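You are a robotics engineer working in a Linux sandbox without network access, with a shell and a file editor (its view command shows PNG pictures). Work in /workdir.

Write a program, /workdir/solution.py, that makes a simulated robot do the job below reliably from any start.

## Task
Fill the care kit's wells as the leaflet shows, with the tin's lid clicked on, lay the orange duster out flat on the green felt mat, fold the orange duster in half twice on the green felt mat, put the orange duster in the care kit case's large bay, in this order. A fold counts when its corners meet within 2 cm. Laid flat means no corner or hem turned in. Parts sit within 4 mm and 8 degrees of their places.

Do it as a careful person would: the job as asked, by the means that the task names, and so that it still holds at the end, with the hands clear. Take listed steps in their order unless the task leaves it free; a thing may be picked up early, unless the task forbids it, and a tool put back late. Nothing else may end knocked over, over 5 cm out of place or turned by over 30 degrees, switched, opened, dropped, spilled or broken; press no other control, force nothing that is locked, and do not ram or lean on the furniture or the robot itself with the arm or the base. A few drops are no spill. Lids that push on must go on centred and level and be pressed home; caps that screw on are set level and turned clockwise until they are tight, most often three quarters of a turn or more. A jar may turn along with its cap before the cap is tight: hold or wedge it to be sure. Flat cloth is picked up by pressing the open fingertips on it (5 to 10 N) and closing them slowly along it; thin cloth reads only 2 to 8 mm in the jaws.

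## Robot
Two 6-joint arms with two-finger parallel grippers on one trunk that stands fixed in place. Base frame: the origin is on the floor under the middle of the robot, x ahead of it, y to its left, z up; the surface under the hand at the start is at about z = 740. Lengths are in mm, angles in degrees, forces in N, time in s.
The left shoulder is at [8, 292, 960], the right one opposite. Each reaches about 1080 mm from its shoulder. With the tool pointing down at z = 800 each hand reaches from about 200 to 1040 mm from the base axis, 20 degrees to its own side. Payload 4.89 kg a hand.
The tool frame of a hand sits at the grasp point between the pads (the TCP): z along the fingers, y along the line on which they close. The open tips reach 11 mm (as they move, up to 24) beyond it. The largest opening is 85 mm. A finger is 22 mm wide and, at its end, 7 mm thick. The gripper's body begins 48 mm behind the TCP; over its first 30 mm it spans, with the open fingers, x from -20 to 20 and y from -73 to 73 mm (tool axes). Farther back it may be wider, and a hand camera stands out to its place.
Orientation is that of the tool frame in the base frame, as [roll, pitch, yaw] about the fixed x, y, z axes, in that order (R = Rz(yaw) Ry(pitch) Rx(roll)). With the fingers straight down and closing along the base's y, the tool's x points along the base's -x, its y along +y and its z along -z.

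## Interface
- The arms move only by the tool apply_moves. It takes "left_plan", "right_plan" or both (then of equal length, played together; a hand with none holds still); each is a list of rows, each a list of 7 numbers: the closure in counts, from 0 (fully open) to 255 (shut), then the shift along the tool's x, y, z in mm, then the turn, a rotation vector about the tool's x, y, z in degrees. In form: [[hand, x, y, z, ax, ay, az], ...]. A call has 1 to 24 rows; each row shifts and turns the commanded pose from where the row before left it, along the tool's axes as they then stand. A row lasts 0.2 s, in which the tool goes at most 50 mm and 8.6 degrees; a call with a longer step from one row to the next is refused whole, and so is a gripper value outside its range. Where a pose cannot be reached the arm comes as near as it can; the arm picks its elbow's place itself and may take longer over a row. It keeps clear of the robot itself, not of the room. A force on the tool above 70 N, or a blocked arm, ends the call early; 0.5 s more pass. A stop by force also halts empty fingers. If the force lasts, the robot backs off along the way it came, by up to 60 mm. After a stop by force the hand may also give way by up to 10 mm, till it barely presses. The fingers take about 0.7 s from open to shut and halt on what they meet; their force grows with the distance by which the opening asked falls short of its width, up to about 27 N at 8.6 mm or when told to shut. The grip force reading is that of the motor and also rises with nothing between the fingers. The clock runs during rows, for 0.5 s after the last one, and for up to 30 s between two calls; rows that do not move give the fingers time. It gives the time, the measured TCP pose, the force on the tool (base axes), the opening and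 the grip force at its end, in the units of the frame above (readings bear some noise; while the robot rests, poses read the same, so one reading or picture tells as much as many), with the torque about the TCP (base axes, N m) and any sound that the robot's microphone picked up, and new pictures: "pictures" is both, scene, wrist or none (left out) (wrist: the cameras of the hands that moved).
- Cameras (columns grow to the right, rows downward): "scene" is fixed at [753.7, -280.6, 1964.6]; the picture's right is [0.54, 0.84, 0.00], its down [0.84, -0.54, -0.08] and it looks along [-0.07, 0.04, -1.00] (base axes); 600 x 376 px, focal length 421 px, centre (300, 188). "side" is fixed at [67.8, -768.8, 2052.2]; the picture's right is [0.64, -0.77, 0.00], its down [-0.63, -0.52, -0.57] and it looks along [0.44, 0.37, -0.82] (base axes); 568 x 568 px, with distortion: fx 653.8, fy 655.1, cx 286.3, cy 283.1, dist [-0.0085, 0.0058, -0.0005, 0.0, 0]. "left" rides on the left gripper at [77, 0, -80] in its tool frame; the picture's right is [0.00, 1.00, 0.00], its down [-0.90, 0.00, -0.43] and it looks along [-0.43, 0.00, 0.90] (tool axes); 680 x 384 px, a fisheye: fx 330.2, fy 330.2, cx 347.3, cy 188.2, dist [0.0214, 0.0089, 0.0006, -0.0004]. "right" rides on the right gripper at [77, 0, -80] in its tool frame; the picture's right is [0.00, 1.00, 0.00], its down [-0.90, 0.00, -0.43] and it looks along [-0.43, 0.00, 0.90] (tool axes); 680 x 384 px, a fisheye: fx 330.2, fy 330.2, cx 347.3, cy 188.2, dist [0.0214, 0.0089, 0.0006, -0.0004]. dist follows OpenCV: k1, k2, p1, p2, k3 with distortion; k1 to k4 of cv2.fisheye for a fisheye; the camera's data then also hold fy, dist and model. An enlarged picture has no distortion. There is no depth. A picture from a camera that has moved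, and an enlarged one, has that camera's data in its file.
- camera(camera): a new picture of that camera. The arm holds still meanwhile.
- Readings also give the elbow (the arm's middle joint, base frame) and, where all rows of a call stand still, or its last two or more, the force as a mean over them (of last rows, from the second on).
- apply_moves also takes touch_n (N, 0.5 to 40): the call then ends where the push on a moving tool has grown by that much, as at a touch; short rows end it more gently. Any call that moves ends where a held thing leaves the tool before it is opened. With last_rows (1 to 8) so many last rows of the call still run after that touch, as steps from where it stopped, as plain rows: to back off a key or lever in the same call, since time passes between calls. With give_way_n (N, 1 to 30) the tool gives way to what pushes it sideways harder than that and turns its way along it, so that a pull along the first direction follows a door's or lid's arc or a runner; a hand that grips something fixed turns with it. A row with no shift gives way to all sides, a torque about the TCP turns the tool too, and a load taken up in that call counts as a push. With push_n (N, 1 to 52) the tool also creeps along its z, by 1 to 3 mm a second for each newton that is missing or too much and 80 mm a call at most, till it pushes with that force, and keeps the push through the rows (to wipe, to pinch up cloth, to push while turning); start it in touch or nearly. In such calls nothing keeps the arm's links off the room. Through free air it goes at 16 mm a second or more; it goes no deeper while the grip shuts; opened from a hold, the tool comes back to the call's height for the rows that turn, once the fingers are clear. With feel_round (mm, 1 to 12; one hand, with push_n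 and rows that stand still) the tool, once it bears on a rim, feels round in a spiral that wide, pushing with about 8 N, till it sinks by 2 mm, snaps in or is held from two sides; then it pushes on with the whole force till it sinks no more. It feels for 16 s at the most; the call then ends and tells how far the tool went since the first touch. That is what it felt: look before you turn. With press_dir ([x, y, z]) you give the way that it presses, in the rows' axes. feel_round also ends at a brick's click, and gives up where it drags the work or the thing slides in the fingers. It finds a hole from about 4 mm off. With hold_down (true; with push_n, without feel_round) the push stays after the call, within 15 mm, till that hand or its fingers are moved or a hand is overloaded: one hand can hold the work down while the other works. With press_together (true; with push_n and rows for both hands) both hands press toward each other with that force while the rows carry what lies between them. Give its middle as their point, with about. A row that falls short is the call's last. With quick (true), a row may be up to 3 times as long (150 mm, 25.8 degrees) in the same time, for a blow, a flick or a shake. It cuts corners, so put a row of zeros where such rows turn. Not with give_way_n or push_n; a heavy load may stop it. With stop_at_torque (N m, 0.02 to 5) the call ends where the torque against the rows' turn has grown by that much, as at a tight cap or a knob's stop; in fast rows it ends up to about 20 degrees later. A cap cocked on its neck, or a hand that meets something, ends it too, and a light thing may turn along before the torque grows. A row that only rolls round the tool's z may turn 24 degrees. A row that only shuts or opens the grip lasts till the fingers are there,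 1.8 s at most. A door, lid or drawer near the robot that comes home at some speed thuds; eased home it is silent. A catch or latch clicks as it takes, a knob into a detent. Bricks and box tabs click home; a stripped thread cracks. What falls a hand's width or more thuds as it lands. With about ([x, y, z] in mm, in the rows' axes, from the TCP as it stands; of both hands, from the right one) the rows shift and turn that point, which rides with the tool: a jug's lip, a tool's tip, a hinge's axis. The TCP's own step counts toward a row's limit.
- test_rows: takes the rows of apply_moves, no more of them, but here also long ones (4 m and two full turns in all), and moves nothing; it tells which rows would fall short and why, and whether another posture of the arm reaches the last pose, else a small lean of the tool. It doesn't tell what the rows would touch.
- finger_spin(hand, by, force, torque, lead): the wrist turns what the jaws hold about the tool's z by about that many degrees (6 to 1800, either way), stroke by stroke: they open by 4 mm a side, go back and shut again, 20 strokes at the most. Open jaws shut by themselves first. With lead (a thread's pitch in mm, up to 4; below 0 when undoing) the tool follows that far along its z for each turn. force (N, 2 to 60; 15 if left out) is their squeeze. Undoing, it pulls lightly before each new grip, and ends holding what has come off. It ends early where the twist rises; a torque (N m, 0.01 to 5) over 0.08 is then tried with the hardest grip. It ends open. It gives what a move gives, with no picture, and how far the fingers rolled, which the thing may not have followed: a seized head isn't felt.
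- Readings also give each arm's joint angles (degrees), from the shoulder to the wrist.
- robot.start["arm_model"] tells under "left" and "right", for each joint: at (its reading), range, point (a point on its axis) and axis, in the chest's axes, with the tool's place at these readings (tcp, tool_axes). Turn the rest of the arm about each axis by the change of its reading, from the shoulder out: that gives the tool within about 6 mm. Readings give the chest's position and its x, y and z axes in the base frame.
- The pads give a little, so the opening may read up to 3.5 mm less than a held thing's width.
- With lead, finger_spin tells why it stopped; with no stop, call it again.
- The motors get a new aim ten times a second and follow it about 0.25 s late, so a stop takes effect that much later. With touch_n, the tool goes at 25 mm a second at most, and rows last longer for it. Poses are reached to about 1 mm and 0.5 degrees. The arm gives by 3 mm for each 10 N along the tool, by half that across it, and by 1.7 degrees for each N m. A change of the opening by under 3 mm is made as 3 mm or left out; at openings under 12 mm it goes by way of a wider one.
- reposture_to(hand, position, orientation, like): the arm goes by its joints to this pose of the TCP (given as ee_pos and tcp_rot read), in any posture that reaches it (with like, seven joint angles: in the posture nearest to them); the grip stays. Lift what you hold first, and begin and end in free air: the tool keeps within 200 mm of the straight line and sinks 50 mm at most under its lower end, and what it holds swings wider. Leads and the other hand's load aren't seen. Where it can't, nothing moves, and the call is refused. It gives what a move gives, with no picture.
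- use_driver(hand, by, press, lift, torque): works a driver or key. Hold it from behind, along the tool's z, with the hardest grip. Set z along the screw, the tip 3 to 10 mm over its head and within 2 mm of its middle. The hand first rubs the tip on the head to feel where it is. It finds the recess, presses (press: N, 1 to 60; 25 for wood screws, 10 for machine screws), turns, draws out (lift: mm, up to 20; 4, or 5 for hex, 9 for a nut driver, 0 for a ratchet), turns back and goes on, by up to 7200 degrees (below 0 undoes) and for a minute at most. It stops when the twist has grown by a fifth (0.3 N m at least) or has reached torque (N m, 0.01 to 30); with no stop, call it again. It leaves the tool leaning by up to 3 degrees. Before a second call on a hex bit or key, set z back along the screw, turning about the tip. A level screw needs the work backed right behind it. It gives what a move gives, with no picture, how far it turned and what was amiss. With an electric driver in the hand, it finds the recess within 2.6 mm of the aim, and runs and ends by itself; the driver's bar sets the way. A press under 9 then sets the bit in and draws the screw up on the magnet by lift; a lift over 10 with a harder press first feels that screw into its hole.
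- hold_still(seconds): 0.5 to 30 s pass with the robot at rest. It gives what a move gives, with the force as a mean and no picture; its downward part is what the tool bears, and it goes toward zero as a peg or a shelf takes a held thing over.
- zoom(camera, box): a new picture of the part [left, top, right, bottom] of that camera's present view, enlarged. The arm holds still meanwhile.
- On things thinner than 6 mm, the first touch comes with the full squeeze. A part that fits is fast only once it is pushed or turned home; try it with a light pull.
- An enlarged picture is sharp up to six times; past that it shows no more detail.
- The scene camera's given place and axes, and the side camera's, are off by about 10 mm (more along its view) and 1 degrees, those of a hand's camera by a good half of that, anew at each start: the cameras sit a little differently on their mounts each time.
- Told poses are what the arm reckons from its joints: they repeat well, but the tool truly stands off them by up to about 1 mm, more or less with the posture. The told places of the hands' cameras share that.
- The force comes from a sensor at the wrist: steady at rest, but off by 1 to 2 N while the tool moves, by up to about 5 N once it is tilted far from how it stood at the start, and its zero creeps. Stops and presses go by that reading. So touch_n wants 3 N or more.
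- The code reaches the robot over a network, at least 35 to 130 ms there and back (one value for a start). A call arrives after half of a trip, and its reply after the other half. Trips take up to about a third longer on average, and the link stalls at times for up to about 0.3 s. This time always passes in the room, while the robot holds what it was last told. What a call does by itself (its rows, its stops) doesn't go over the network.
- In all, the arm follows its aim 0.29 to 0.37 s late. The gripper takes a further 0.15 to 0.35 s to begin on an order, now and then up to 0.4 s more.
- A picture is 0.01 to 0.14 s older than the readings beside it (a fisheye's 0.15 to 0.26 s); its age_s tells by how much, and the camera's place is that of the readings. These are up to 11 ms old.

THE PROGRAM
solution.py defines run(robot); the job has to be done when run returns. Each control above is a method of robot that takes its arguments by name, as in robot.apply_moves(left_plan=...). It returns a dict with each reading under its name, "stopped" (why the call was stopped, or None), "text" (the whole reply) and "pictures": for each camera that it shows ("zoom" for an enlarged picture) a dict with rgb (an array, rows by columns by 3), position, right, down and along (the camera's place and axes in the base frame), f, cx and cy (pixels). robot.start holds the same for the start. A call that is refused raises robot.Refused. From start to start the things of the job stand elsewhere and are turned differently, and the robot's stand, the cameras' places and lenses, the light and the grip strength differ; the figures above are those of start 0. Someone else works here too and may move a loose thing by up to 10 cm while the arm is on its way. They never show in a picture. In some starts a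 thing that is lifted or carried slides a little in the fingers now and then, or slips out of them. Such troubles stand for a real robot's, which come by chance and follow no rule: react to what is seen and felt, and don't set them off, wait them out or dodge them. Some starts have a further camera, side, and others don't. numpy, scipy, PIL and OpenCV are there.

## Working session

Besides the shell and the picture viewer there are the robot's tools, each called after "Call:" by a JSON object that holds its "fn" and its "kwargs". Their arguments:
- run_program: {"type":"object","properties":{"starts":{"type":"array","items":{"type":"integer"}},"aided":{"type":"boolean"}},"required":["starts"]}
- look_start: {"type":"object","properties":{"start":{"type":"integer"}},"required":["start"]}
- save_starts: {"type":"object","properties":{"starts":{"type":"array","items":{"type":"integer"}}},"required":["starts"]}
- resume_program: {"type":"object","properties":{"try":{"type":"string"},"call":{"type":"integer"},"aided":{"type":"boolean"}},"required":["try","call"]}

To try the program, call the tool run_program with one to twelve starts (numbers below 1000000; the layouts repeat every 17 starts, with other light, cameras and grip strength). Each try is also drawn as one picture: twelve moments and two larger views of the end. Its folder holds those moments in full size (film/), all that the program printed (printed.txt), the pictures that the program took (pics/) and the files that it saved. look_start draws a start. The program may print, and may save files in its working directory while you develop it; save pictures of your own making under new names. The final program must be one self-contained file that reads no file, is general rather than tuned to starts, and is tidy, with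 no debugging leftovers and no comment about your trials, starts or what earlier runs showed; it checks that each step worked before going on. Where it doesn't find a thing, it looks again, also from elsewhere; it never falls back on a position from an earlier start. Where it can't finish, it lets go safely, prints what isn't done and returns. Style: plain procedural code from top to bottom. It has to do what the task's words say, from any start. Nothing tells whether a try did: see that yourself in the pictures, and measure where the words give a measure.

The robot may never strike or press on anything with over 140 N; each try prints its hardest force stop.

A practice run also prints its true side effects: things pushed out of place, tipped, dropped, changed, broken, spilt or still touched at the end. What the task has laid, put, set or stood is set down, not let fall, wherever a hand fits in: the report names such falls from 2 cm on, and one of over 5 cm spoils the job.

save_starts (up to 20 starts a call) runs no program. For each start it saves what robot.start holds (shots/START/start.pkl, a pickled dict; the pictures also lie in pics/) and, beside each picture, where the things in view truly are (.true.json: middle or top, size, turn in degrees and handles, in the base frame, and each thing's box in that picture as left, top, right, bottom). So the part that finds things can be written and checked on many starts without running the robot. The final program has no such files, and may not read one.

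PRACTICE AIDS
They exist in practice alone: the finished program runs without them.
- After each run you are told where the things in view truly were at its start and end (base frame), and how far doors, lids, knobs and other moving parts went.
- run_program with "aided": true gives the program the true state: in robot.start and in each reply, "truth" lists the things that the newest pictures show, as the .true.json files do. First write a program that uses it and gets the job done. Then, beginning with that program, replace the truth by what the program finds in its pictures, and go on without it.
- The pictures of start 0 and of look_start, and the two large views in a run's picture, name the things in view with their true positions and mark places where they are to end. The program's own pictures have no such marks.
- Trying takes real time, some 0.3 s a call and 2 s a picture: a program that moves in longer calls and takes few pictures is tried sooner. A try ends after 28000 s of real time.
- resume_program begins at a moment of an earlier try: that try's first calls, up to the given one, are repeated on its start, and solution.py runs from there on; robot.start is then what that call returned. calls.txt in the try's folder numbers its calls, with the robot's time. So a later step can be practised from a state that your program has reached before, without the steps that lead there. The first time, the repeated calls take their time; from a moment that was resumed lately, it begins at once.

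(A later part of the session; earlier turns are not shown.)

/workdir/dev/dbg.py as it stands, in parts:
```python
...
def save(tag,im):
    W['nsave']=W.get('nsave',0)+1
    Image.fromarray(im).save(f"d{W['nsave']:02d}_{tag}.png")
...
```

```bash
cd /workdir/runs; for s in 10 27 5 16 33 6; do echo "=== $s"; grep -n -A60 'touched' 048_start$s/log.txt | head -22 | cut -c1-230; ls 048_start$s | grep png | tr '\n' ' '; echo; done
```

```text
=== 10
42:[989/262 #133] touched -2.0 | stopped in row 6 (left hand): the force on the too | gap 45.6 45.3
43-   cloth  [[-41, -115, 3], [6, 153, 2], [5, 155, 7], [-40, -115, 4]] open 0.51 top 7.0 sides [273.   5. 275.   1.] diag [275. 273.]
44-[1010/265 #136] slid [-17.    3.7  -0.4] 12.0 |  | gap 45.6 45.6
45-   cloth  [[-40, -112, 1], [6, 149, 2], [4, 152, 6], [-39, -110, 2]] open 0.48 top 16.0 sides [266.   5. 267.   2.] diag [269. 264.]
46-[1014/265 #137] down ([0.23, 0.06, 0.06], array([-0.2, -0.6,  4.9]), np.float64(766.7)) ([0.07, 0.04, -0.02], array([ 3.7, -1.3,  6.7]), np.float64(765.1)) |  | gap 45.6 45.6
47-[1052/271 #138] gathered ('left', [-142.0, 41.0, 27.0], 16) ('right', [-31.0, 23.0, 26.0], 0) |  | gap 1.6 1.6
48-[1062/273 #140] caught |  | gap 1.6 1.6
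49-   cloth  [[-53, -108, 4], [-4, 151, 2], [-3, 141, 6], [-47, -96, 1]] open 0.46 top 30.0 sides [265.  11. 242.  14.] diag [255. 252.]
50-[1115/280 #143] hang |  | gap 1.6 1.6
51-[1118/280 #144] hang |  | gap 1.6 1.6
52-   cloth  [[57, 84, 6], [97, 143, 1], [133, -24, 28], [124, -19, 29]] open 0.15 top 165.0 sides [ 71. 174.  10. 126.] diag [135. 168.]
53-[1175/296 #150] case 0.92 [-0.1 -0.5  0.   0. ] |  | gap 19.2 20.5
54-   cloth  [[55, 103, 1], [23, 162, 5], [-9, -36, 6], [-17, -41, 2]] open 0.34 top 36.0 sides [ 67. 202.  10. 162.] diag [154. 208.]
55-[1188/302 #154] measured [109.  118.1 242.3 251.1] 65.32 |  | gap 85.2 85.2
56-UNFINISHED the duster doesn't get folded and put away
57-wall 04:08:01
d01_top.png d02_top.png d03_top.png d04_top.png d05_top.png d06_top.png d07_top.png d08_hang.png d09_hang.png d10_top.png d11_touched.png d12_slid.png d13_caught.png d14_hang.png d15_hang.png d16_top.png film.png 
=== 27
40:[826/235 #124] touched -3.0 | stopped in row 6 (left hand): the force on the too | gap 45.2 45.2
41-   cloth  [[-40, -118, 3], [-40, -114, 3], [5, 154, 1], [8, 153, 2]] open 0.52 top 7.0 sides [  4. 273.   3. 276.] diag [277. 272.]
42-[843/238 #127] slid [-16.8   3.2  -0.2] -3.0 |  | gap 45.6 45.6
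43-   cloth  [[-39, -114, 2], [-39, -114, 1], [5, 154, 1], [5, 149, 2]] open 0.51 top 17.0 sides [  1. 273.   5. 268.] diag [273. 268.]
44-[854/240 #129] down ([0.19, -0.19, 0.04], array([-2.1,  0.2,  4.4]), np.float64(767.2)) ([0.0, -0.25, 0.0], array([ 0.2, -1.4,  7.7]), np.float64(767.0)) |  | gap 45.6 45.6
45-[915/249 #130] gathered ('left', [-139.0, 43.0, 28.0], 16) ('right', [-27.0, 21.0, 28.0], 11) |  | gap 5.4 5.1
46-[935/251 #132] caught |  | gap 2.4 2.0
47-   cloth  [[-34, -97, 2], [-33, -96, 1], [10, 125, 1], [10, 122, 2]] open 0.43 top 29.0 sides [  2. 226.   3. 225.] diag [227. 223.]
48-[1008/259 #135] hang |  | gap 2.4 2.0
49-[1011/259 #136] hang |  | gap 2.4 2.0
50-   cloth  [[109, -45, 34], [101, -19, 16], [117, -35, 24], [146, -54, 56]] open 0.1 top 167.0 sides [33. 24. 47. 44.] diag [16. 70.]
51-[1088/276 #142] case 0.93 [-0.  -0.2  0.  -0. ] |  | gap 19.7 20.1
52-   cloth  [[-28, -55, 1], [1, -29, 1], [-6, -45, 1], [-30, -59, 1]] open 0.27 top 26.0 sides [40. 18. 28.  4.] diag [24. 44.]
53-[1099/281 #146] measured [105.  140.2 152.6 155.8] 41.27 |  | gap 85.3 84.7
54-UNFINISHED the duster doesn't get folded and put away
55-wall 04:07:56
d01_top.png d02_top.png d03_top.png d04_top.png d05_top.png d06_top.png d07_hang.png d08_hang.png d09_top.png d10_touched.png d11_slid.png d12_caught.png d13_hang.png d14_hang.png d15_top.png film.png 
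=== 5
51:[1129/298 #156] touched -1.0 | stopped in row 5 (left hand): the force on the too | gap 45.2 44.8
52-   cloth  [[1, 153, 14], [6, 154, 1], [-44, -117, 1], [-40, -112, 2]] open 0.51 top 14.0 sides [ 14. 277.   6. 270.] diag [275. 271.]
53-[1155/300 #159] slid [-17.8   3.2  -0.4] 1.0 |  | gap 45.6 45.2
54-   cloth  [[1, 150, 12], [5, 153, 1], [-44, -117, 1], [-41, -107, 3]] open 0.5 top 19.0 sides [ 12. 276.  11. 262.] diag [272. 265.]
55-[1174/303 #161] down ([-0.19, 0.03, -0.04], array([-1. ,  1.6,  5.8]), np.float64(766.6)) ([-0.07, -0.07, 0.0], array([ 0.8, -0.1,  6.7]), np.float64(765.7)) |  | gap 45.6 45.2
56-[1280/316 #162] gathered ('left', [-136.0, 41.0, 27.0], 16) ('right', [-28.0, 23.0, 26.0], 11) |  | gap 6.8 4.0
57-[1301/317 #164] caught |  | gap 2.4 3.6
58-   cloth  [[0, 137, 13], [4, 138, 1], [-37, -98, 1], [-36, -91, 4]] open 0.45 top 33.0 sides [ 13. 241.   8. 232.] diag [239. 234.]
59-[1375/326 #167] hang |  | gap 2.4 3.6
60-[1379/326 #168] hang |  | gap 2.4 3.6
61-   cloth  [[167, -34, 51], [137, -34, 28], [107, -37, 26], [107, -37, 36]] open 0.1 top 166.0 sides [38. 30. 10. 62.] diag [65. 31.]
62-[1470/340 #174] case 0.73 [-0.3  0.4  0.   0.2] |  | gap 20.0 20.0
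63-   cloth  [[-16, -43, 13], [0, -33, 1], [-1, -34, 1], [-11, -33, 1]] open 0.27 top 24.0 sides [22.  1. 10. 16.] diag [21. 11.]
64-[1484/345 #178] measured [133.9 137.8 139.4 149.6] 15.62 |  | gap 85.2 85.2
65-UNFINISHED the duster doesn't get folded and put away
66-wall 04:14:23
d01_top.png d02_top.png d03_top.png d04_top.png d05_top.png d06_top.png d07_top.png d08_top.png d09_top.png d10_hang.png d11_hang.png d12_top.png d13_touched.png d14_slid.png d15_caught.png d16_hang.png d17_hang.png d18_top.png film.png 
=== 16
62:[1618/356 #180] touched 0.0 | stopped in row 6 (left hand): the force on the too | gap 45.2 45.2
63-   cloth  [[-42, -111, 1], [8, 156, 1], [2, 153, 5], [-43, -113, 5]] open 0.51 top 11.0 sides [273.   8. 271.   5.] diag [269. 275.]
64-[1646/359 #183] slid [-15.5   2.1  -0.1] 7.0 |  | gap 45.2 45.6
65-   cloth  [[-42, -111, 2], [7, 151, 1], [0, 149, 4], [-43, -108, 5]] open 0.5 top 16.0 sides [268.   8. 262.   4.] diag [265. 265.]
66-[1663/361 #185] down ([0.06, -0.02, 0.01], array([-2.5, -1.3,  5.9]), np.float64(766.6)) ([-0.09, -0.19, 0.03], array([ 1.3, -1.2,  6.5]), np.float64(765.2)) |  | gap 45.6 45.6
67-[1724/370 #186] gathered ('left', [-139.0, 42.0, 27.0], 16) ('right', [-26.0, 21.0, 27.0], 11) |  | gap 7.6 1.9
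68-[1743/372 #188] caught |  | gap 1.5 1.9
69-   cloth  [[-23, -82, 1], [-4, 154, 1], [-7, 141, 3], [-26, -81, 3]] open 0.43 top 31.0 sides [238.  13. 224.   4.] diag [225. 237.]
70-[1809/380 #191] hang |  | gap 1.5 1.9
71-[1813/380 #192] hang |  | gap 1.5 1.9
72-   cloth  [[114, -50, 42], [136, -13, 19], [146, -22, 41], [117, -30, 34]] open 0.11 top 164.0 sides [49. 26. 31. 22.] diag [43. 30.]
73-[1905/396 #198] case 0.89 [-0.   0.2  0.   0. ] |  | gap 19.4 19.8
74-   cloth  [[-18, -48, 3], [10, -15, 1], [-7, -22, 5], [-8, -30, 4]] open 0.27 top 32.0 sides [44. 20.  8. 21.] diag [28. 24.]
75-[1919/402 #202] measured [130.3 131.1 146.1 164.5] 31.76 |  | gap 85.1 84.7
76-UNFINISHED the duster doesn't get folded and put away
77-wall 04:21:39
d01_top.png d02_top.png d03_top.png d04_top.png d05_top.png d06_top.png d07_top.png d08_top.png d09_top.png d10_top.png d11_hang.png d12_hang.png d13_top.png d14_touched.png d15_slid.png d16_caught.png d17_hang.png d18_hang.png d19_top.png film.png 
=== 33
48:[1100/272 #148] touched -1.0 | stopped in row 5 (left hand): the force on the too | gap 44.9 45.2
49-   cloth  [[-41, -114, 3], [1, 156, 12], [-1, 161, 1], [-38, -109, 1]] open 0.51 top 17.0 sides [275.  12. 274.   6.] diag [279. 269.]
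50-[1118/275 #151] slid [-15.1   0.1   0.1] 8.0 |  | gap 45.2 45.6
51-   cloth  [[-41, -113, 3], [0, 150, 12], [-2, 158, 1], [-38, -109, 1]] open 0.49 top 17.0 sides [267.  14. 270.   5.] diag [275. 263.]
52-[1122/275 #152] down ([-0.04, -0.18, 0.02], array([0.8, 2.3, 5. ]), np.float64(766.6)) ([-0.03, 0.06, 0.0], array([2.5, 1.1, 4.6]), np.float64(765.2)) |  | gap 45.2 45.6
53-[1224/291 #153] gathered ('left', [-141.0, 41.0, 27.0], 16) ('right', [-29.0, 22.0, 26.0], 0) |  | gap 3.2 2.0
54-[1238/292 #155] caught | stopped in row 3 (left hand): the arm was blocked  | gap 3.2 2.0
55-   cloth  [[-49, -96, 5], [-10, 121, 11], [-19, 156, 1], [-54, -107, 1]] open 0.45 top 21.0 sides [222.  37. 266.  13.] diag [255. 233.]
56-[1343/300 #158] hang |  | gap 3.2 2.0
57-[1348/300 #159] hang |  | gap 3.2 2.0
58-   cloth  [[104, -21, 27], [152, -42, 57], [87, 68, 1], [60, 38, 1]] open 0.13 top 165.0 sides [ 60. 140.  40.  79.] diag [ 95. 135.]
59-[1470/315 #165] case 0.88 [ 0.2  0.   0.  -0.1] |  | gap 20.1 20.4
60-   cloth  [[-11, -33, 1], [-24, -42, 7], [35, 43, 8], [-16, 48, 0]] open 0.29 top 28.0 sides [ 17. 105.  53.  82.] diag [90. 92.]
61-[1484/320 #169] measured [119.2 121.3 190.7 191.5] 56.55 |  | gap 85.2 85.2
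62-UNFINISHED the duster doesn't get folded and put away
63-wall 04:12:57
d01_top.png d02_top.png d03_top.png d04_top.png d05_top.png d06_top.png d07_top.png d08_top.png d09_hang.png d10_hang.png d11_top.png d12_touched.png d13_slid.png d14_caught.png d15_hang.png d16_hang.png d17_top.png film.png 
=== 6
48:[1128/274 #142] touched -1.0 | stopped in row 6 (left hand): the force on the too | gap 45.5 45.2
49-   cloth  [[6, 162, 9], [-38, -111, 5], [-41, -115, 1], [5, 154, 7]] open 0.52 top 9.0 sides [278.   6. 274.   8.] diag [282. 270.]
50-[1147/277 #145] slid [-16.7   3.   -0.6] 0.0 |  | gap 45.5 45.5
51-   cloth  [[7, 158, 10], [-37, -105, 3], [-41, -115, 1], [5, 154, 8]] open 0.51 top 13.0 sides [268.  11. 274.   5.] diag [278. 264.]
52-[1160/280 #147] down ([0.15, -0.04, 0.04], array([-2.7, -0.1,  5.6]), np.float64(767.1)) ([-0.02, -0.08, 0.03], array([ 0.7, -0.4,  7.8]), np.float64(766.3)) |  | gap 45.5 45.5
53-[1208/288 #148] gathered ('left', [-138.0, 42.0, 27.0], 16) ('right', [-24.0, 23.0, 27.0], 11) |  | gap 4.0 9.5
54-[1234/290 #150] caught |  | gap 2.3 9.5
55-   cloth  [[4, 144, 7], [-31, -87, 5], [-34, -95, 1], [4, 137, 6]] open 0.45 top 34.0 sides [235.   9. 236.   7.] diag [243. 228.]
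56-[1337/299 #153] hang |  | gap 2.3 9.2
57-[1341/299 #154] hang |  | gap 2.3 9.2
58-   cloth  [[142, -28, 29], [122, -35, 39], [100, 13, 1], [104, 18, 0]] open 0.09 top 167.0 sides [23. 66.  6. 67.] diag [66. 69.]
59-[1448/314 #160] case 0.97 [ 0.1  0.   0.  -0. ] |  | gap 20.0 19.6
60-   cloth  [[0, -31, 1], [-15, -38, 1], [23, 14, 1], [23, 22, 7]] open 0.27 top 23.0 sides [17. 66. 10. 59.] diag [51. 73.]
61-[1462/320 #164] measured [125.2 131.5 157.4 170.4] 31.07 |  | gap 85.1 85.1
62-UNFINISHED the duster doesn't get folded and put away
63-wall 04:12:37
d01_top.png d02_top.png d03_top.png d04_top.png d05_top.png d06_top.png d07_top.png d08_hang.png d09_hang.png d10_top.png d11_touched.png d12_slid.png d13_caught.png d14_hang.png d15_hang.png d16_top.png film.png 
```

```bash
cd /workdir; cat dev/rows.py; python3 - <<'E'
import glob
from PIL import Image
rows=[]
for s in (10,27,5,16,33,6,15,3,0):
    fs=sorted(glob.glob(f'runs/048_start{s}/d*.png'))
    i=[k for k,f in enumerate(fs) if 'touched' in f][-1]
    sel=fs[i-1:i+6]
    ims=[Image.open(f) for f in sel]
    ims=[im.resize((int(im.width*190/im.height),190)) for im in ims]
    rows.append(ims)
Wd=max(sum(i.width for i in r) for r in rows)
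o=Image.new('RGB',(Wd,190*len(rows)))
for y,r in enumerate(rows):
    x=0
    for im in r: o.paste(im,(x,190*y)); x+=im.width
o.save('pics/a.png'); print(o.size)
E
```

```text
import sys,glob
from PIL import Image, ImageDraw
out,h,pat=sys.argv[1],int(sys.argv[2]),sys.argv[3]
rows=[]
for d in sys.argv[4:]:
    r=[]
    for f in sorted(sum([glob.glob(f'{d}/{p}') for p in pat.split(',')],[])):
        im=Image.open(f).convert('RGB'); im=im.resize((im.width*h//im.height,h),Image.LANCZOS)
        ImageDraw.Draw(im).text((3,3),d.split('/')[-1]+' '+f.split('/')[-1][:-4],fill=(255,0,255)); r.append(im)
    cur=[];w=0
    for im in r:
        if w+im.width>2040: rows.append(cur);cur=[];w=0
        cur.append(im);w+=im.width
    if cur: rows.append(cur)
M=Image.new('RGB',(max(sum(i.width for i in r) for r in rows),h*len(rows)))
for j,r in enumerate(rows):
    x=0
    for im in r: M.paste(im,(x,j*h)); x+=im.width
M.save(out)
(1688, 1710)
```

View /workdir/pics/a.png

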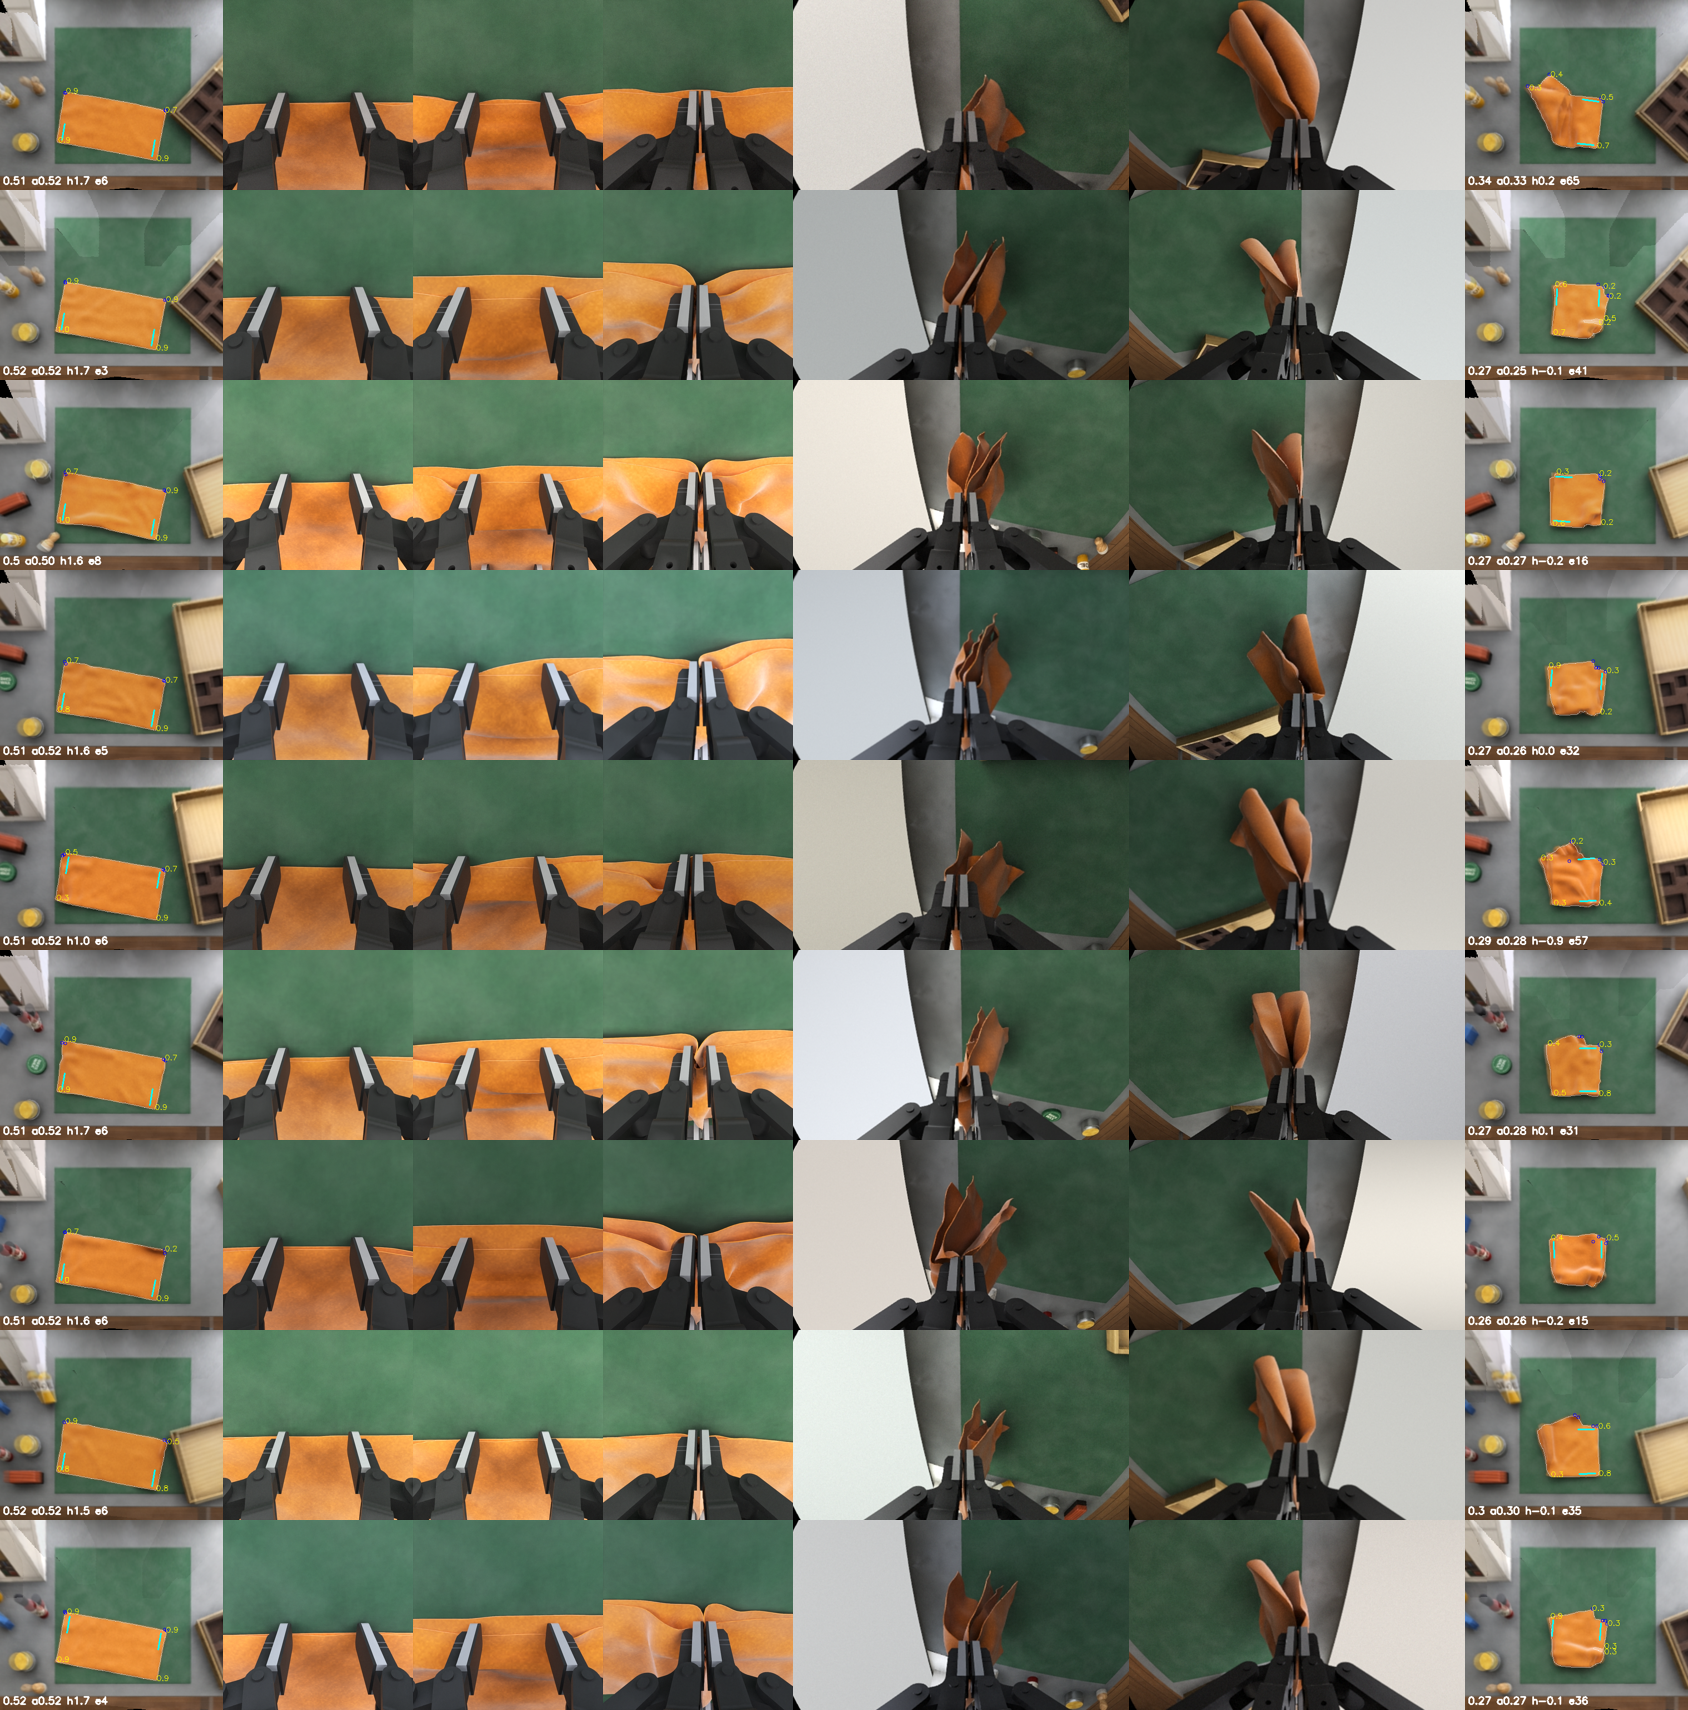

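```bash
cd /workdir/dev; ls ../runs | sed 's/_start.*//' | uniq -c | tail -30 | tr '\n' ' '; for f in z3 z4 z5; do echo "#### $f"; cat $f.py | cut -c1-220; done
```

```text
      8 019      12 020       1 021       1 022       1 023       1 024       1 025       1 026       1 027       1 028       1 029       1 030       1 031       1 032       1 033       1 034       1 035       1 036       1 037       1 038      12 039       1 040       1 041       1 042       1 043       1 044       1 045       1 046      11 047      12 048 #### z3
ROUNDS=9; TRIES=1; FROM='020_start2'
import os
def variant():
    for k in range(100):
        try:
            os.mkdir(f'/workdir/dev/var/{k}'); return k
        except FileExistsError: pass
def stage(tips, yaw):
    axes = leant("right", tips + tip_length(0) * UP, down(yaw))
    return tips - tip_length(0) * axes[:, 2], axes
def grab(centre, yaw, opening, anchor, roll, outward, push=9, shut=0):
    W["grip"]["right"] = counts(opening)
    axes = spin(np.cross(UP, outward), roll) @ down(yaw)
    point = at_height(centre, MAT_TOP + 4) - tip_length(opening) * axes[:, 2]
    glide({"right": [(point + up * UP, axes) for up in (130, 50, 16)]})
    touch_down(["right"])
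    note("down", pose("right")[0] - W["mat"], take("right"))
    work_jaws(["right"], (opening, opening, *np.arange(opening, 11, -5), shut, shut, shut, shut), anchor, 0, push_n=push)
    note("shut", pose("right")[0] - W["mat"], take("right")); cl()
    lift(["right"], 10, step=4)
def trial(k, corners):
    park("left")
    middle = corners.mean(0)
    kind, opening, roll = VARIANTS[k]
    log('variant', k, VARIANTS[k])
    if kind in ('E1', 'E4', 'E2', 'E3'):
        edge, outward, _ = side_toward(corners, dict(E1=180, E4=90, E2=-90, E3=0)[kind])
        centre = edge - (opening / 2 - 6) * outward
        yaw = nearest_yaw("right", centre, bearing(outward) + 90)
        grab(centre, yaw, opening, -outward, roll, outward)
    else:
        corner = corners[np.argmax(corners @ heading(dict(C4=45, C0=-135)[kind]))]
        outward = unit(corner - middle)
        centre = corner - (opening / 2 - 11 - 4) * outward
        yaw = nearest_yaw("right", centre, bearing(outward))
        grab(centre, yaw, opening, None, 0, outward)
    tips = at_height(pose("right")[0], MAT_TOP)
    glide({"right": [stage(tips - inward * outward + up * UP, yaw) for inward, up in ((25, 45), (90, 115), (90, 215))]}, step=15)
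    note("hang", take("right")); cl()
    glide({"right": [stage(tips + vec(0, -250, 215), yaw - 60)]}, step=25, rest=3)
    note("carried", take("right")); cl()
VARIANTS = [('E1', 22, 0), ('C4', 70, 0), ('E4', 70, 3), ('E1', 38, 0), ('C0', 70, 0)]
def run(robot):
    dbegin(robot); log('wall',time.strftime('%X'))
    try:
        W.update(pickle.load(open(f'/workdir/runs/{FROM}/views.pkl','rb'))[-1]['W']); W['missed']=[]
        trial(variant(), measure_duster()[0])
    except Exception:
        import traceback; log(traceback.format_exc())
    log('wall',time.strftime('%X'))
#### z4
ROUNDS=9; TRIES=1; FROM='020_start2'
import os
def variant():
    for k in range(100):
        try:
            os.mkdir(f'/workdir/dev/var/{k}'); return k
        except FileExistsError: pass
VARIANTS=[(60,2.3)]
def run(robot):
    dbegin(robot); log('wall',time.strftime('%X'))
    try:
        W.update(pickle.load(open(f'/workdir/runs/{FROM}/views.pkl','rb'))[-1]['W']); W['missed']=[]; W['mat place']=vec(*W['mat'],0)
        opening,roll=VARIANTS[variant()]; log(opening,roll)
        got=lift_end(measure_duster()[0],opening,roll)
        if got: fold_second(*got,opening-6)
        corners=measure_duster()[0]
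    except Exception:
        import traceback; log(traceback.format_exc())
    log('wall',time.strftime('%X'))
#### z5
ROUNDS=9; TRIES=1; FROM='020_start2'
import os
def variant():
    for k in range(100):
        try:
            os.mkdir(f'/workdir/dev/var/{k}'); return k
        except FileExistsError: pass
VARIANTS=[(30,3.2,10),(24,3.5,15)]
def side(tag):
    if 'side' not in W['wide']: W['wide']['side']=take('side')
    save(tag,enlarge('side',beside_mat(-60,30,780),150)['rgb'])
def fold2(corners,opening,roll,off):
    end,outward,far=side_toward(corners,-70)
    edge=end+off*np.cross(UP,outward)
    yaw=nearest_yaw('right',edge,bearing(outward)+90)
    park('left',far)
    if not catch({'right':(edge,yaw,0)},outward,opening,roll): return
    held=opening-6; middle=edge+(far-end)/2; radius=np.linalg.norm(far-end)/2-held
    def stage(a,u,extra=0): return at_height(middle-a*radius*outward,MAT_TOP+tip_length(0)+u*radius+extra),down(yaw)
    note('caught',take('right')); cl()
    glide({'right':[stage(-0.5,0.6),stage(0.1,0.95)]},step=15,rest=1)
    note('apex',take('right')); cl(); side('apex')
    glide({'right':[stage(0.7,0.6),stage(0.93,0.32)]},step=15,rest=1)
    note('low',take('right')); cl(); side('low')
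    glide({'right':[stage(0.96,0,9)]},step=10,rest=1)
    note('laid',take('right')); cl(); side('laid')
    work_jaws(['right'],(0,14,28,40,40),outward)
    note('opened',take('right')); cl()
    lift(['right'],60,step=20)
def run(robot):
    dbegin(robot); log('wall',time.strftime('%X'))
    try:
        W.update(pickle.load(open(f'/workdir/runs/{FROM}/views.pkl','rb'))[-1]['W']); W['missed']=[]; W['mat place']=vec(*W['mat'],0)
        v=VARIANTS[variant()]; log(v)
        fold2(measure_duster()[0],*v)
        corners=measure_duster()[0]; side('end')
    except Exception:
        import traceback; log(traceback.format_exc())
    log('wall',time.strftime('%X'))
```

```bash
cd /workdir/dev; for f in z6 z7 z8 z9; do echo "#### $f"; cat $f.py | cut -c1-220; done
```

```text
#### z6
ROUNDS=9; TRIES=1; FROM='020_start2'
import os
def variant():
    for k in range(100):
        try:
            os.mkdir(f'/workdir/dev/var/{k}'); return k
        except FileExistsError: pass
VARIANTS=[(10,14,3.5)]
def side(tag):
    if 'side' not in W['wide']: W['wide']['side']=take('side')
    save(tag,enlarge('side',beside_mat(-60,30,780),150)['rgb'])
def fold2(corners,pitch,inset):
    hem,outward,crease=side_toward(corners,20)
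    yaw=bearing(outward)-90
    ways={}
    for hand,low,p in (('left',hem-inset*outward,pitch),('right',crease+4*outward,6)):
        W['grip'][hand]=counts(45)
        course=yaw-90*SIDE[hand]
        axes=down(course,p)
        point=at_height(low,MAT_TOP+2)-11*axes[:,0]-tip_length(45)*axes[:,2]
        high=point+130*UP-30*heading(course)
        ways[hand]=[(high,leant(hand,high,axes)),(point+50*UP,leant(hand,point+50*UP,axes,6)),(point+12*UP,axes)]
    glide(ways,within=10); note('above',take('left'))
    gather(HANDS,45,None,7)
    note('caught',take('left')); cl()
    middle=link_hands(yaw)
    def stage(back,z,tilt): return beside_mat(-135+back,50,z),0,tilt
    together([(at_height(middle,800),yaw,0),(at_height(middle,900),yaw,0)],step=20,rest=2)
    note('up',take('left')); cl(); side('up')
    together([stage(190,900,15)],step=20,rest=3)
    note('hang',take('left')); cl(); side('hang')
    together([stage(160,872,20),stage(40,785,35),stage(0,774,35)],step=15,rest=1)
    note('laid',take('left')); cl()
    let_go(HANDS,20)
def run(robot):
    dbegin(robot); log('wall',time.strftime('%X'))
    try:
        W.update(pickle.load(open(f'/workdir/runs/{FROM}/views.pkl','rb'))[-1]['W']); W['missed']=[]; W['mat place']=vec(*W['mat'],0)
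        v=VARIANTS[variant()]; log(v)
        outline=view_duster()[0]
        slide(outline,-v[0]*heading(20))
        fold2(measure_duster()[0],*v[1:])
        corners=measure_duster()[0]; side('end')
    except Exception:
        import traceback; log(traceback.format_exc())
    log('wall',time.strftime('%X'))
#### z7
ROUNDS=9; TRIES=1; FROM='020_start2'
def test(hem,outward,opening,newtons,pitch,inset):
    hand='right'; log('TEST',opening,newtons,pitch,inset)
    W['grip'][hand]=counts(opening)
    course=bearing(outward)
    axes=down(course,pitch)
    point=at_height(hem-inset*outward,MAT_TOP+3)-tip_length(opening)*axes[:,2]
    glide({hand:[(point+100*UP,axes),(point+10*UP,axes)]},within=10)
    gather([hand],opening,None,newtons)
    note('caught',take(hand)); cl()
    if gap(hand)>4.2: return True
    touch_down([hand]); work_jaws([hand],(0,0,*np.linspace(12,opening,6),opening),push_n=4); lift([hand],40,step=20); cl()
def run(robot):
    dbegin(robot); log('wall',time.strftime('%X'))
    try:
        W.update(pickle.load(open(f'/workdir/runs/{FROM}/views.pkl','rb'))[-1]['W']); W['missed']=[]; W['mat place']=vec(*W['mat'],0)
        hem,outward,crease=side_toward(measure_duster()[0],20)
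        park('left')
        test(hem,outward,60,22,0,11) or test(hem,outward,84,12,0,8) or test(hem,outward,45,40,0,14)
        corners=measure_duster()[0]
    except Exception:
        import traceback; log(traceback.format_exc())
    log('wall',time.strftime('%X'))
#### z8
ROUNDS=9; TRIES=1; FROM='020_start2'
import os
def variant():
    for k in range(100):
        try:
            os.mkdir(f'/workdir/dev/var/{k}'); return k
        except FileExistsError: pass
VARIANTS=[11]
def run(robot):
    dbegin(robot); log('wall',time.strftime('%X'))
    try:
        W.update(pickle.load(open(f'/workdir/runs/{FROM}/views.pkl','rb'))[-1]['W']); W['missed']=[]; W['mat place']=vec(*W['mat'],0)
        v=VARIANTS[variant()]; log(v)
        fold_first(measure_duster()[0],v)
        fold_second(measure_duster()[0])
        corners=measure_duster()[0]
    except Exception:
        import traceback; log(traceback.format_exc())
    log('wall',time.strftime('%X'))
#### z9
ROUNDS=9; TRIES=1; FROM='020_start2'
import os
def variant():
    for k in range(100):
        try:
            os.mkdir(f'/workdir/dev/var/{k}'); return k
        except FileExistsError: pass
VARIANTS=[(19,11)]
def run(robot):
    dbegin(robot); log('wall',time.strftime('%X'))
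    try:
        W.update(pickle.load(open(f'/workdir/runs/{FROM}/views.pkl','rb'))[-1]['W']); W['missed']=[]; W['mat place']=vec(*W['mat'],0)
        v=VARIANTS[variant()]; log(v)
        fold_second(measure_duster()[0],20,*v)
        corners=measure_duster()[0]
    except Exception:
        import traceback; log(traceback.format_exc())
    log('wall',time.strftime('%X'))
```

```bash
cd /workdir/runs; for r in 0{33,34,35,36,37,38,40,41,42,43}_*; do echo "== $r"; grep -v '^wall' $r/log.txt | cut -c1-170 | tail -14; done; cd ..; python3 dev/rows.py pics/a.png 170 'd*.png' runs/040_* runs/041_* runs/042_*
```

```text
== 033_start2
   cloth  [[-26, 142, 17], [-17, 134, 7], [-23, 141, 3], [-35, 142, 1]] open 0.25 top 18.0 sides [16. 10. 12. 18.] diag [14. 21.]
[7/238 #4] measured [130.9 136.  136.6 137.4] 4.16 |  | gap 85.1 84.7
[49/250 #9] catch ('right', [-87.0, 110.0, 34.0]) |  | gap 85.1 2.1
[62/251 #11] peel |  | gap 85.1 2.1
   cloth  [[-25, 99, 52], [-22, 109, 36], [-26, 110, 39], [-38, 130, 3]] open 0.24 top 52.0 sides [19.  5. 43. 59.] diag [17. 42.]
[83/255 #13] hang |  | gap 85.1 2.1
[109/260 #15] over bay |  | gap 85.1 2.1
   cloth  [[12, -407, 146], [-12, -369, 128], [-40, -366, 130], [-137, -332, 13]] open 0.18 top 148.0 sides [ 49.  28. 156. 214.] diag [ 69. 174.]
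[146/264 #17] in bay |  | gap 85.1 2.1
   cloth  [[-11, -280, 23], [-5, -288, 7], [-57, -296, 5], [-116, -295, 5]] open 0.26 top 50.0 sides [ 19.  53.  59. 108.] diag [ 52. 111.]
[160/270 #21] bay |  | gap 85.1 23.9
   cloth end [[-11, -280, 17], [-3, -289, 5], [-57, -296, 5], [-116, -295, 5]] open 0.27 top 48.0 sides [ 17.  54.  59. 107.] diag [ 50. 113.]
== 034_start2
   cloth  [[-26, 142, 17], [-17, 134, 7], [-23, 141, 3], [-35, 142, 1]] open 0.25 top 18.0 sides [16. 10. 12. 18.] diag [14. 21.]
[8/238 #4] measured [130.9 135.9 136.6 137.4] 4.16 |  | gap 85.1 84.7
variant 0 ('E1', 22, 0)
[26/246 #8] down [-145.9   70.    27.2] | stopped in row 6 (right hand): the force on the to | gap 85.1 22.0
[44/248 #10] shut [-136.4   70.8   26.8] |  | gap 85.1 2.9
   cloth  [[-27, 143, 17], [-18, 135, 7], [-23, 141, 3], [-34, 142, 1]] open 0.24 top 22.0 sides [16.  9. 11. 17.] diag [15. 18.]
[85/254 #13] hang |  | gap 85.1 2.9
   cloth  [[-27, 140, 96], [-41, 130, 87], [-48, 137, 90], [-53, 126, 89]] open 0.08 top 230.0 sides [19. 10. 12. 30.] diag [22. 13.]
[107/258 #15] carried |  | gap 85.1 2.9
   cloth  [[-71, -162, 96], [-86, -155, 89], [-85, -144, 91], [-94, -146, 91]] open 0.07 top 230.0 sides [18. 11.  9. 28.] diag [23. 12.]
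== 035_start2
   cloth  [[-26, 142, 17], [-17, 134, 7], [-23, 141, 3], [-35, 142, 1]] open 0.25 top 18.0 sides [16. 10. 12. 18.] diag [14. 21.]
[9/238 #4] measured [130.9 136.  136.6 137.4] 4.16 |  | gap 85.1 84.7
variant 1 ('C4', 70, 0)
[27/245 #8] down [-33.6 127.   17.1] | stopped in row 6 (right hand): the force on the to | gap 85.1 69.9
[34/247 #10] shut [-32.9 125.9  18.2] | stopped in row 3 (right hand): the held thing left | gap 85.1 65.2
   cloth  [[-25, 142, 16], [-17, 133, 6], [-22, 140, 2], [-35, 142, 1]] open 0.25 top 17.0 sides [16.  9. 13. 18.] diag [14. 21.]
[76/253 #13] hang |  | gap 85.1 2.9
   cloth  [[-91, 61, 245], [-88, 64, 232], [-95, 57, 227], [-95, 105, 22]] open 0.15 top 245.0 sides [ 14.  11. 211. 227.] diag [ 19. 214.]
[96/256 #15] carried |  | gap 85.1 2.9
   cloth  [[-29, -125, 245], [-26, -126, 232], [-34, -123, 226], [5, -111, 19]] open 0.14 top 245.0 sides [ 13.  10. 211. 229.] diag [ 20. 216.]
== 036_start2
   cloth  [[-26, 142, 17], [-17, 134, 7], [-23, 141, 3], [-35, 142, 1]] open 0.25 top 18.0 sides [16. 10. 12. 18.] diag [14. 21.]
[7/238 #4] measured [130.9 136.  136.6 137.4] 4.16 |  | gap 85.1 84.7
variant 2 ('E4', 70, 3)
[22/245 #8] down [-87.2 111.2  18.9] | stopped in row 6 (right hand): the force on the to | gap 85.1 69.9
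[62/249 #10] shut [-85.4  78.5  26.6] |  | gap 85.1 4.0
   cloth  [[-41, 118, 15], [-34, 113, 6], [-44, 112, 6], [-58, 103, 1]] open 0.21 top 31.0 sides [12. 10. 17. 27.] diag [11. 26.]
[74/251 #11] SHORT right [-85.7  76.1  31.1] [-0.3 -2.4 -5.5] 0.54  |  | gap 85.1 4.0
[112/255 #13] hang |  | gap 85.1 4.0
   cloth  [[-41, 27, 230], [-35, 24, 222], [-46, 22, 222], [-58, 12, 217]] open 0.09 top 243.0 sides [10. 11. 16. 26.] diag [11. 26.]
[137/258 #15] carried |  | gap 85.1 4.0
   cloth  [[-27, -192, 231], [-28, -198, 223], [-34, -187, 223], [-48, -184, 216]] open 0.09 top 242.0 sides [10. 13. 16. 27.] diag [12. 25.]
== 037_start2
Traceback (most recent call last):
  File "solution.py", line 1845, in run
    if not fit_case(look_into_case(0)):
           ~~~~~~~~^^^^^^^^^^^^^^^^^^^
  File "solution.py", line 776, in fit_case
    share = fit_outlines([("case", behind(picture, parts))], (14, 6, 3, 2))
  File "solution.py", line 413, in fit_outlines
    start = np.concatenate([W["mount"].get(hand, np.zeros(6)), W["mat place"], W["case"]])
                                                               ~^^^^^^^^^^^^^
KeyError: 'mat place'

== 038_start2
   cloth  [[-26, 142, 17], [-17, 134, 7], [-23, 141, 3], [-35, 142, 1]] open 0.25 top 18.0 sides [16. 10. 12. 18.] diag [14. 21.]
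[14/242 #6] measured [131.5 135.4 136.5 137.4] 3.71 |  | gap 85.1 84.7
[42/252 #10] gathered ('right', [-137.0, 71.0, 27.0], 1) |  | gap 85.1 2.9
[114/264 #15] over bay |  | gap 85.1 2.9
   cloth  [[14, -417, 25], [3, -407, 17], [9, -398, 20], [3, -395, 20]] open 0.07 top 157.0 sides [17. 11.  7. 25.] diag [20. 12.]
[148/269 #17] in bay |  | gap 85.1 2.9
   cloth  [[10, -388, 22], [0, -396, 8], [8, -392, 7], [4, -372, 5]] open 0.25 top 31.0 sides [20. 10. 20. 24.] diag [16. 25.]
[192/285 #25] bay |  | gap 85.1 19.6
   cloth end [[10, -388, 22], [0, -396, 8], [8, -392, 7], [4, -372, 5]] open 0.25 top 27.0 sides [20. 10. 20. 24.] diag [16. 25.]
[192/285 #25] in bay? [-19.3  -9.4] [140.4 143.5  98.7 116.3] 24.64 |  | gap 85.1 19.6
False
[269/300 #28] gathered ('right', [-85.0, -358.0, 31.0], 0) |  | gap 85.1 2.1
[278/301 #29] BRING BACK |  | gap 85.1 2.1
   cloth  [[17, -15, 1], [-58, -11, 9], [-168, 65, 1], [-55, 52, 1]] open 0.27 top 51.0 sides [ 77. 135. 114. 100.] diag [203.  65.]
== 040_start2
[770/212 #7] down ([-0.06, 0.06, 0.0], array([0.4, 0.6, 0.6]), np.float64(762.8)) ([0.08, -0.06, 0.01], array([-0.3, -0.8,  0.5]), np.float64(764.2)) | stopped in row 6 (
[798/216 #8] gathered ('left', [-40.0, 130.0, 27.0], 10) ('right', [-140.0, 97.0, 27.0], 9) |  | gap 6.5 7.2
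[809/217 #10] caught |  | gap 6.5 3.2
   cloth  [[-33, 132, 6], [-30, 134, 13], [48, -65, 7], [51, -67, 1]] open 0.42 top 26.0 sides [  8. 215.   7. 217.] diag [214. 218.]
[830/219 #12] peeled |  | gap 6.5 3.2
   cloth  [[-21, 99, 77], [-19, 101, 83], [48, -65, 7], [51, -67, 1]] open 0.35 top 97.0 sides [  7. 196.   7. 197.] diag [192. 201.]
[904/228 #17] half -156.01 |  | gap 6.1 3.2
   cloth  [[13, 109, 71], [12, 112, 78], [-135, 137, 1], [-156, 121, 1]] open 0.33 top 91.0 sides [  8. 169.  26. 184.] diag [167. 186.]
[934/232 #19] laid |  | gap 6.1 3.2
   cloth  [[-94, 109, 10], [-95, 112, 16], [-135, 137, 1], [-156, 121, 1]] open 0.27 top 30.0 sides [ 7. 49. 26. 64.] diag [50. 63.]
[948/234 #21] opened |  | gap 60.0 59.7
   cloth  [[-106, 110, 5], [-122, 110, 7], [-136, 137, 1], [-156, 122, 1]] open 0.28 top 27.0 sides [16. 31. 25. 52.] diag [41. 37.]
   cloth  [[-106, 110, 5], [-122, 110, 7], [-135, 137, 1], [-156, 122, 1]] open 0.28 top 26.0 sides [16. 31. 26. 52.] diag [40. 37.]
[966/240 #26] measured [135.4 140.7 146.2 152. ] 16.37 |  | gap 85.1 85.1
== 041_start2
[22/209 #7] down ([-0.01, -0.21, 0.0], array([-1.7,  0.5,  1.2]), np.float64(767.1)) | stopped in row 6 (right hand): the force on the to | gap 85.1 29.3
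[38/212 #8] gathered ('right', [-13.0, -72.0, 26.0], 3) |  | gap 85.1 4.0
[52/214 #10] caught |  | gap 85.1 1.5
   cloth  [[-44, 181, 1], [-42, 181, 3], [24, -73, 26], [42, -69, 1]] open 0.49 top 30.0 sides [  3. 265.  31. 266.] diag [265. 265.]
[74/217 #12] apex |  | gap 85.1 1.5
   cloth  [[-44, 181, 1], [-42, 181, 3], [-26, 72, 126], [51, -45, 19]] open 0.38 top 126.0 sides [  3. 165. 177. 247.] diag [167. 246.]
[96/221 #16] low |  | gap 85.1 1.5
   cloth  [[-44, 181, 1], [-42, 181, 3], [-69, 167, 35], [47, 46, 1]] open 0.33 top 49.0 sides [  3.  44. 172. 163.] diag [ 44. 162.]
[109/222 #19] laid |  | gap 85.1 1.5
   cloth  [[-44, 181, 1], [-42, 181, 3], [-70, 167, 19], [47, 46, 1]] open 0.33 top 30.0 sides [  3.  35. 170. 163.] diag [ 35. 162.]
[124/224 #22] opened |  | gap 85.1 40.1
   cloth  [[-44, 181, 1], [-42, 181, 3], [-78, 177, 17], [48, 49, 1]] open 0.33 top 29.0 sides [  3.  39. 181. 161.] diag [ 38. 160.]
   cloth  [[-44, 181, 1], [-42, 181, 3], [-76, 177, 16], [49, 49, 1]] open 0.33 top 28.0 sides [  3.  37. 180. 162.] diag [ 36. 161.]
[138/230 #27] measured [124.  127.5 185.3 211.9] 24.34 |  | gap 85.1 85.1
== 042_start2
[52/214 #13] measured [134.1 135.2 273.9 275.9] 4.6 |  | gap 84.7 85.1
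[64/220 #15] above |  | gap 44.8 45.2
[78/223 #17] down ([-0.05, 0.06, 0.01], array([0.1, 0.5, 0.4]), np.float64(767.7)) ([-0.02, -0.04, 0.0], array([-0.8,  0. ,  0.9]), np.float64(766.5)) | stopped in row 5 
[168/238 #18] gathered ('left', [-12.0, 48.0, 27.0], 14) ('right', [-119.0, 12.0, 27.0], 6) |  | gap 2.1 5.5
[181/239 #20] caught |  | gap 2.1 2.5
   cloth  [[-61, 173, 1], [-49, 164, 2], [31, -60, 7], [30, -77, 2]] open 0.47 top 28.0 sides [ 15. 239.  18. 267.] diag [252. 255.]
[199/242 #22] up |  | gap 2.1 2.5
   cloth  [[-43, 71, 1], [-20, 74, 14], [-2, 34, 14], [-20, 14, 1]] open 0.1 top 149.0 sides [27. 44. 30. 61.] diag [57. 61.]
[232/246 #26] hang |  | gap 2.1 2.5
   cloth  [[10, 71, 1], [29, 108, 17], [79, 111, 15], [70, 48, 1]] open 0.11 top 149.0 sides [45. 50. 65. 64.] diag [81. 74.]
[276/250 #29] laid |  | gap 2.1 2.5
   cloth  [[12, 75, 1], [-3, 110, 1], [0, 113, 2], [29, 73, 20]] open 0.27 top 25.0 sides [38.  4. 53. 26.] diag [40. 53.]
   cloth  [[12, 75, 1], [-3, 110, 1], [0, 113, 2], [29, 73, 20]] open 0.28 top 24.0 sides [38.  4. 53. 26.] diag [40. 53.]
[323/264 #35] measured [134.2 136.5 145.  173.9] 38.12 |  | gap 85.1 85.1
== 043_start2
[206/241 #16] gathered ('right', [-4.0, 52.0, 26.0], 0) |  | gap 85.1 4.8
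[218/243 #17] SHORT right [-5.5 51.8 29.6] [-1.6 -0.2 -6.9] 0.55  |  | gap 85.1 2.1
[220/243 #18] caught |  | gap 85.1 2.1
   cloth  [[-43, 181, 1], [7, 130, 1], [58, 9, 4], [52, -65, 2]] open 0.48 top 42.0 sides [ 72. 131.  75. 265.] diag [200. 201.]
   cloth  [[-43, 181, 1], [-12, 158, 1], [60, -12, 6], [52, -65, 2]] open 0.49 top 24.0 sides [ 39. 186.  54. 265.] diag [220. 233.]
TEST 45 40 0 14
[257/252 #23] down ([0.12, -0.11, 0.01], array([-1.3, -0.8,  2.6]), np.float64(766.4)) | stopped in row 5 (right hand): the force on the to | gap 85.1 44.8
[308/261 #24] gathered ('right', [-8.0, 51.0, 26.0], 1) |  | gap 85.1 3.2
[317/262 #25] SHORT right [-7.8 51.5 26.3] [-0.2  0.1 -9.9] 0.28  |  | gap 85.1 2.5
[319/262 #26] caught |  | gap 85.1 2.5
   cloth  [[-43, 181, 1], [0, 146, 1], [65, -8, 5], [52, -65, 2]] open 0.48 top 27.0 sides [ 56. 168.  59. 265.] diag [219. 218.]
   cloth  [[-43, 181, 1], [-3, 152, 1], [65, -8, 6], [52, -65, 2]] open 0.49 top 24.0 sides [ 49. 175.  59. 265.] diag [219. 225.]
   cloth  [[-43, 181, 1], [-3, 152, 1], [65, -8, 6], [52, -65, 2]] open 0.49 top 24.0 sides [ 49. 175.  59. 265.] diag [219. 225.]
[359/271 #33] measured [129.2 135.6 265.7 273.8] 21.01 |  | gap 85.1 85.1
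```

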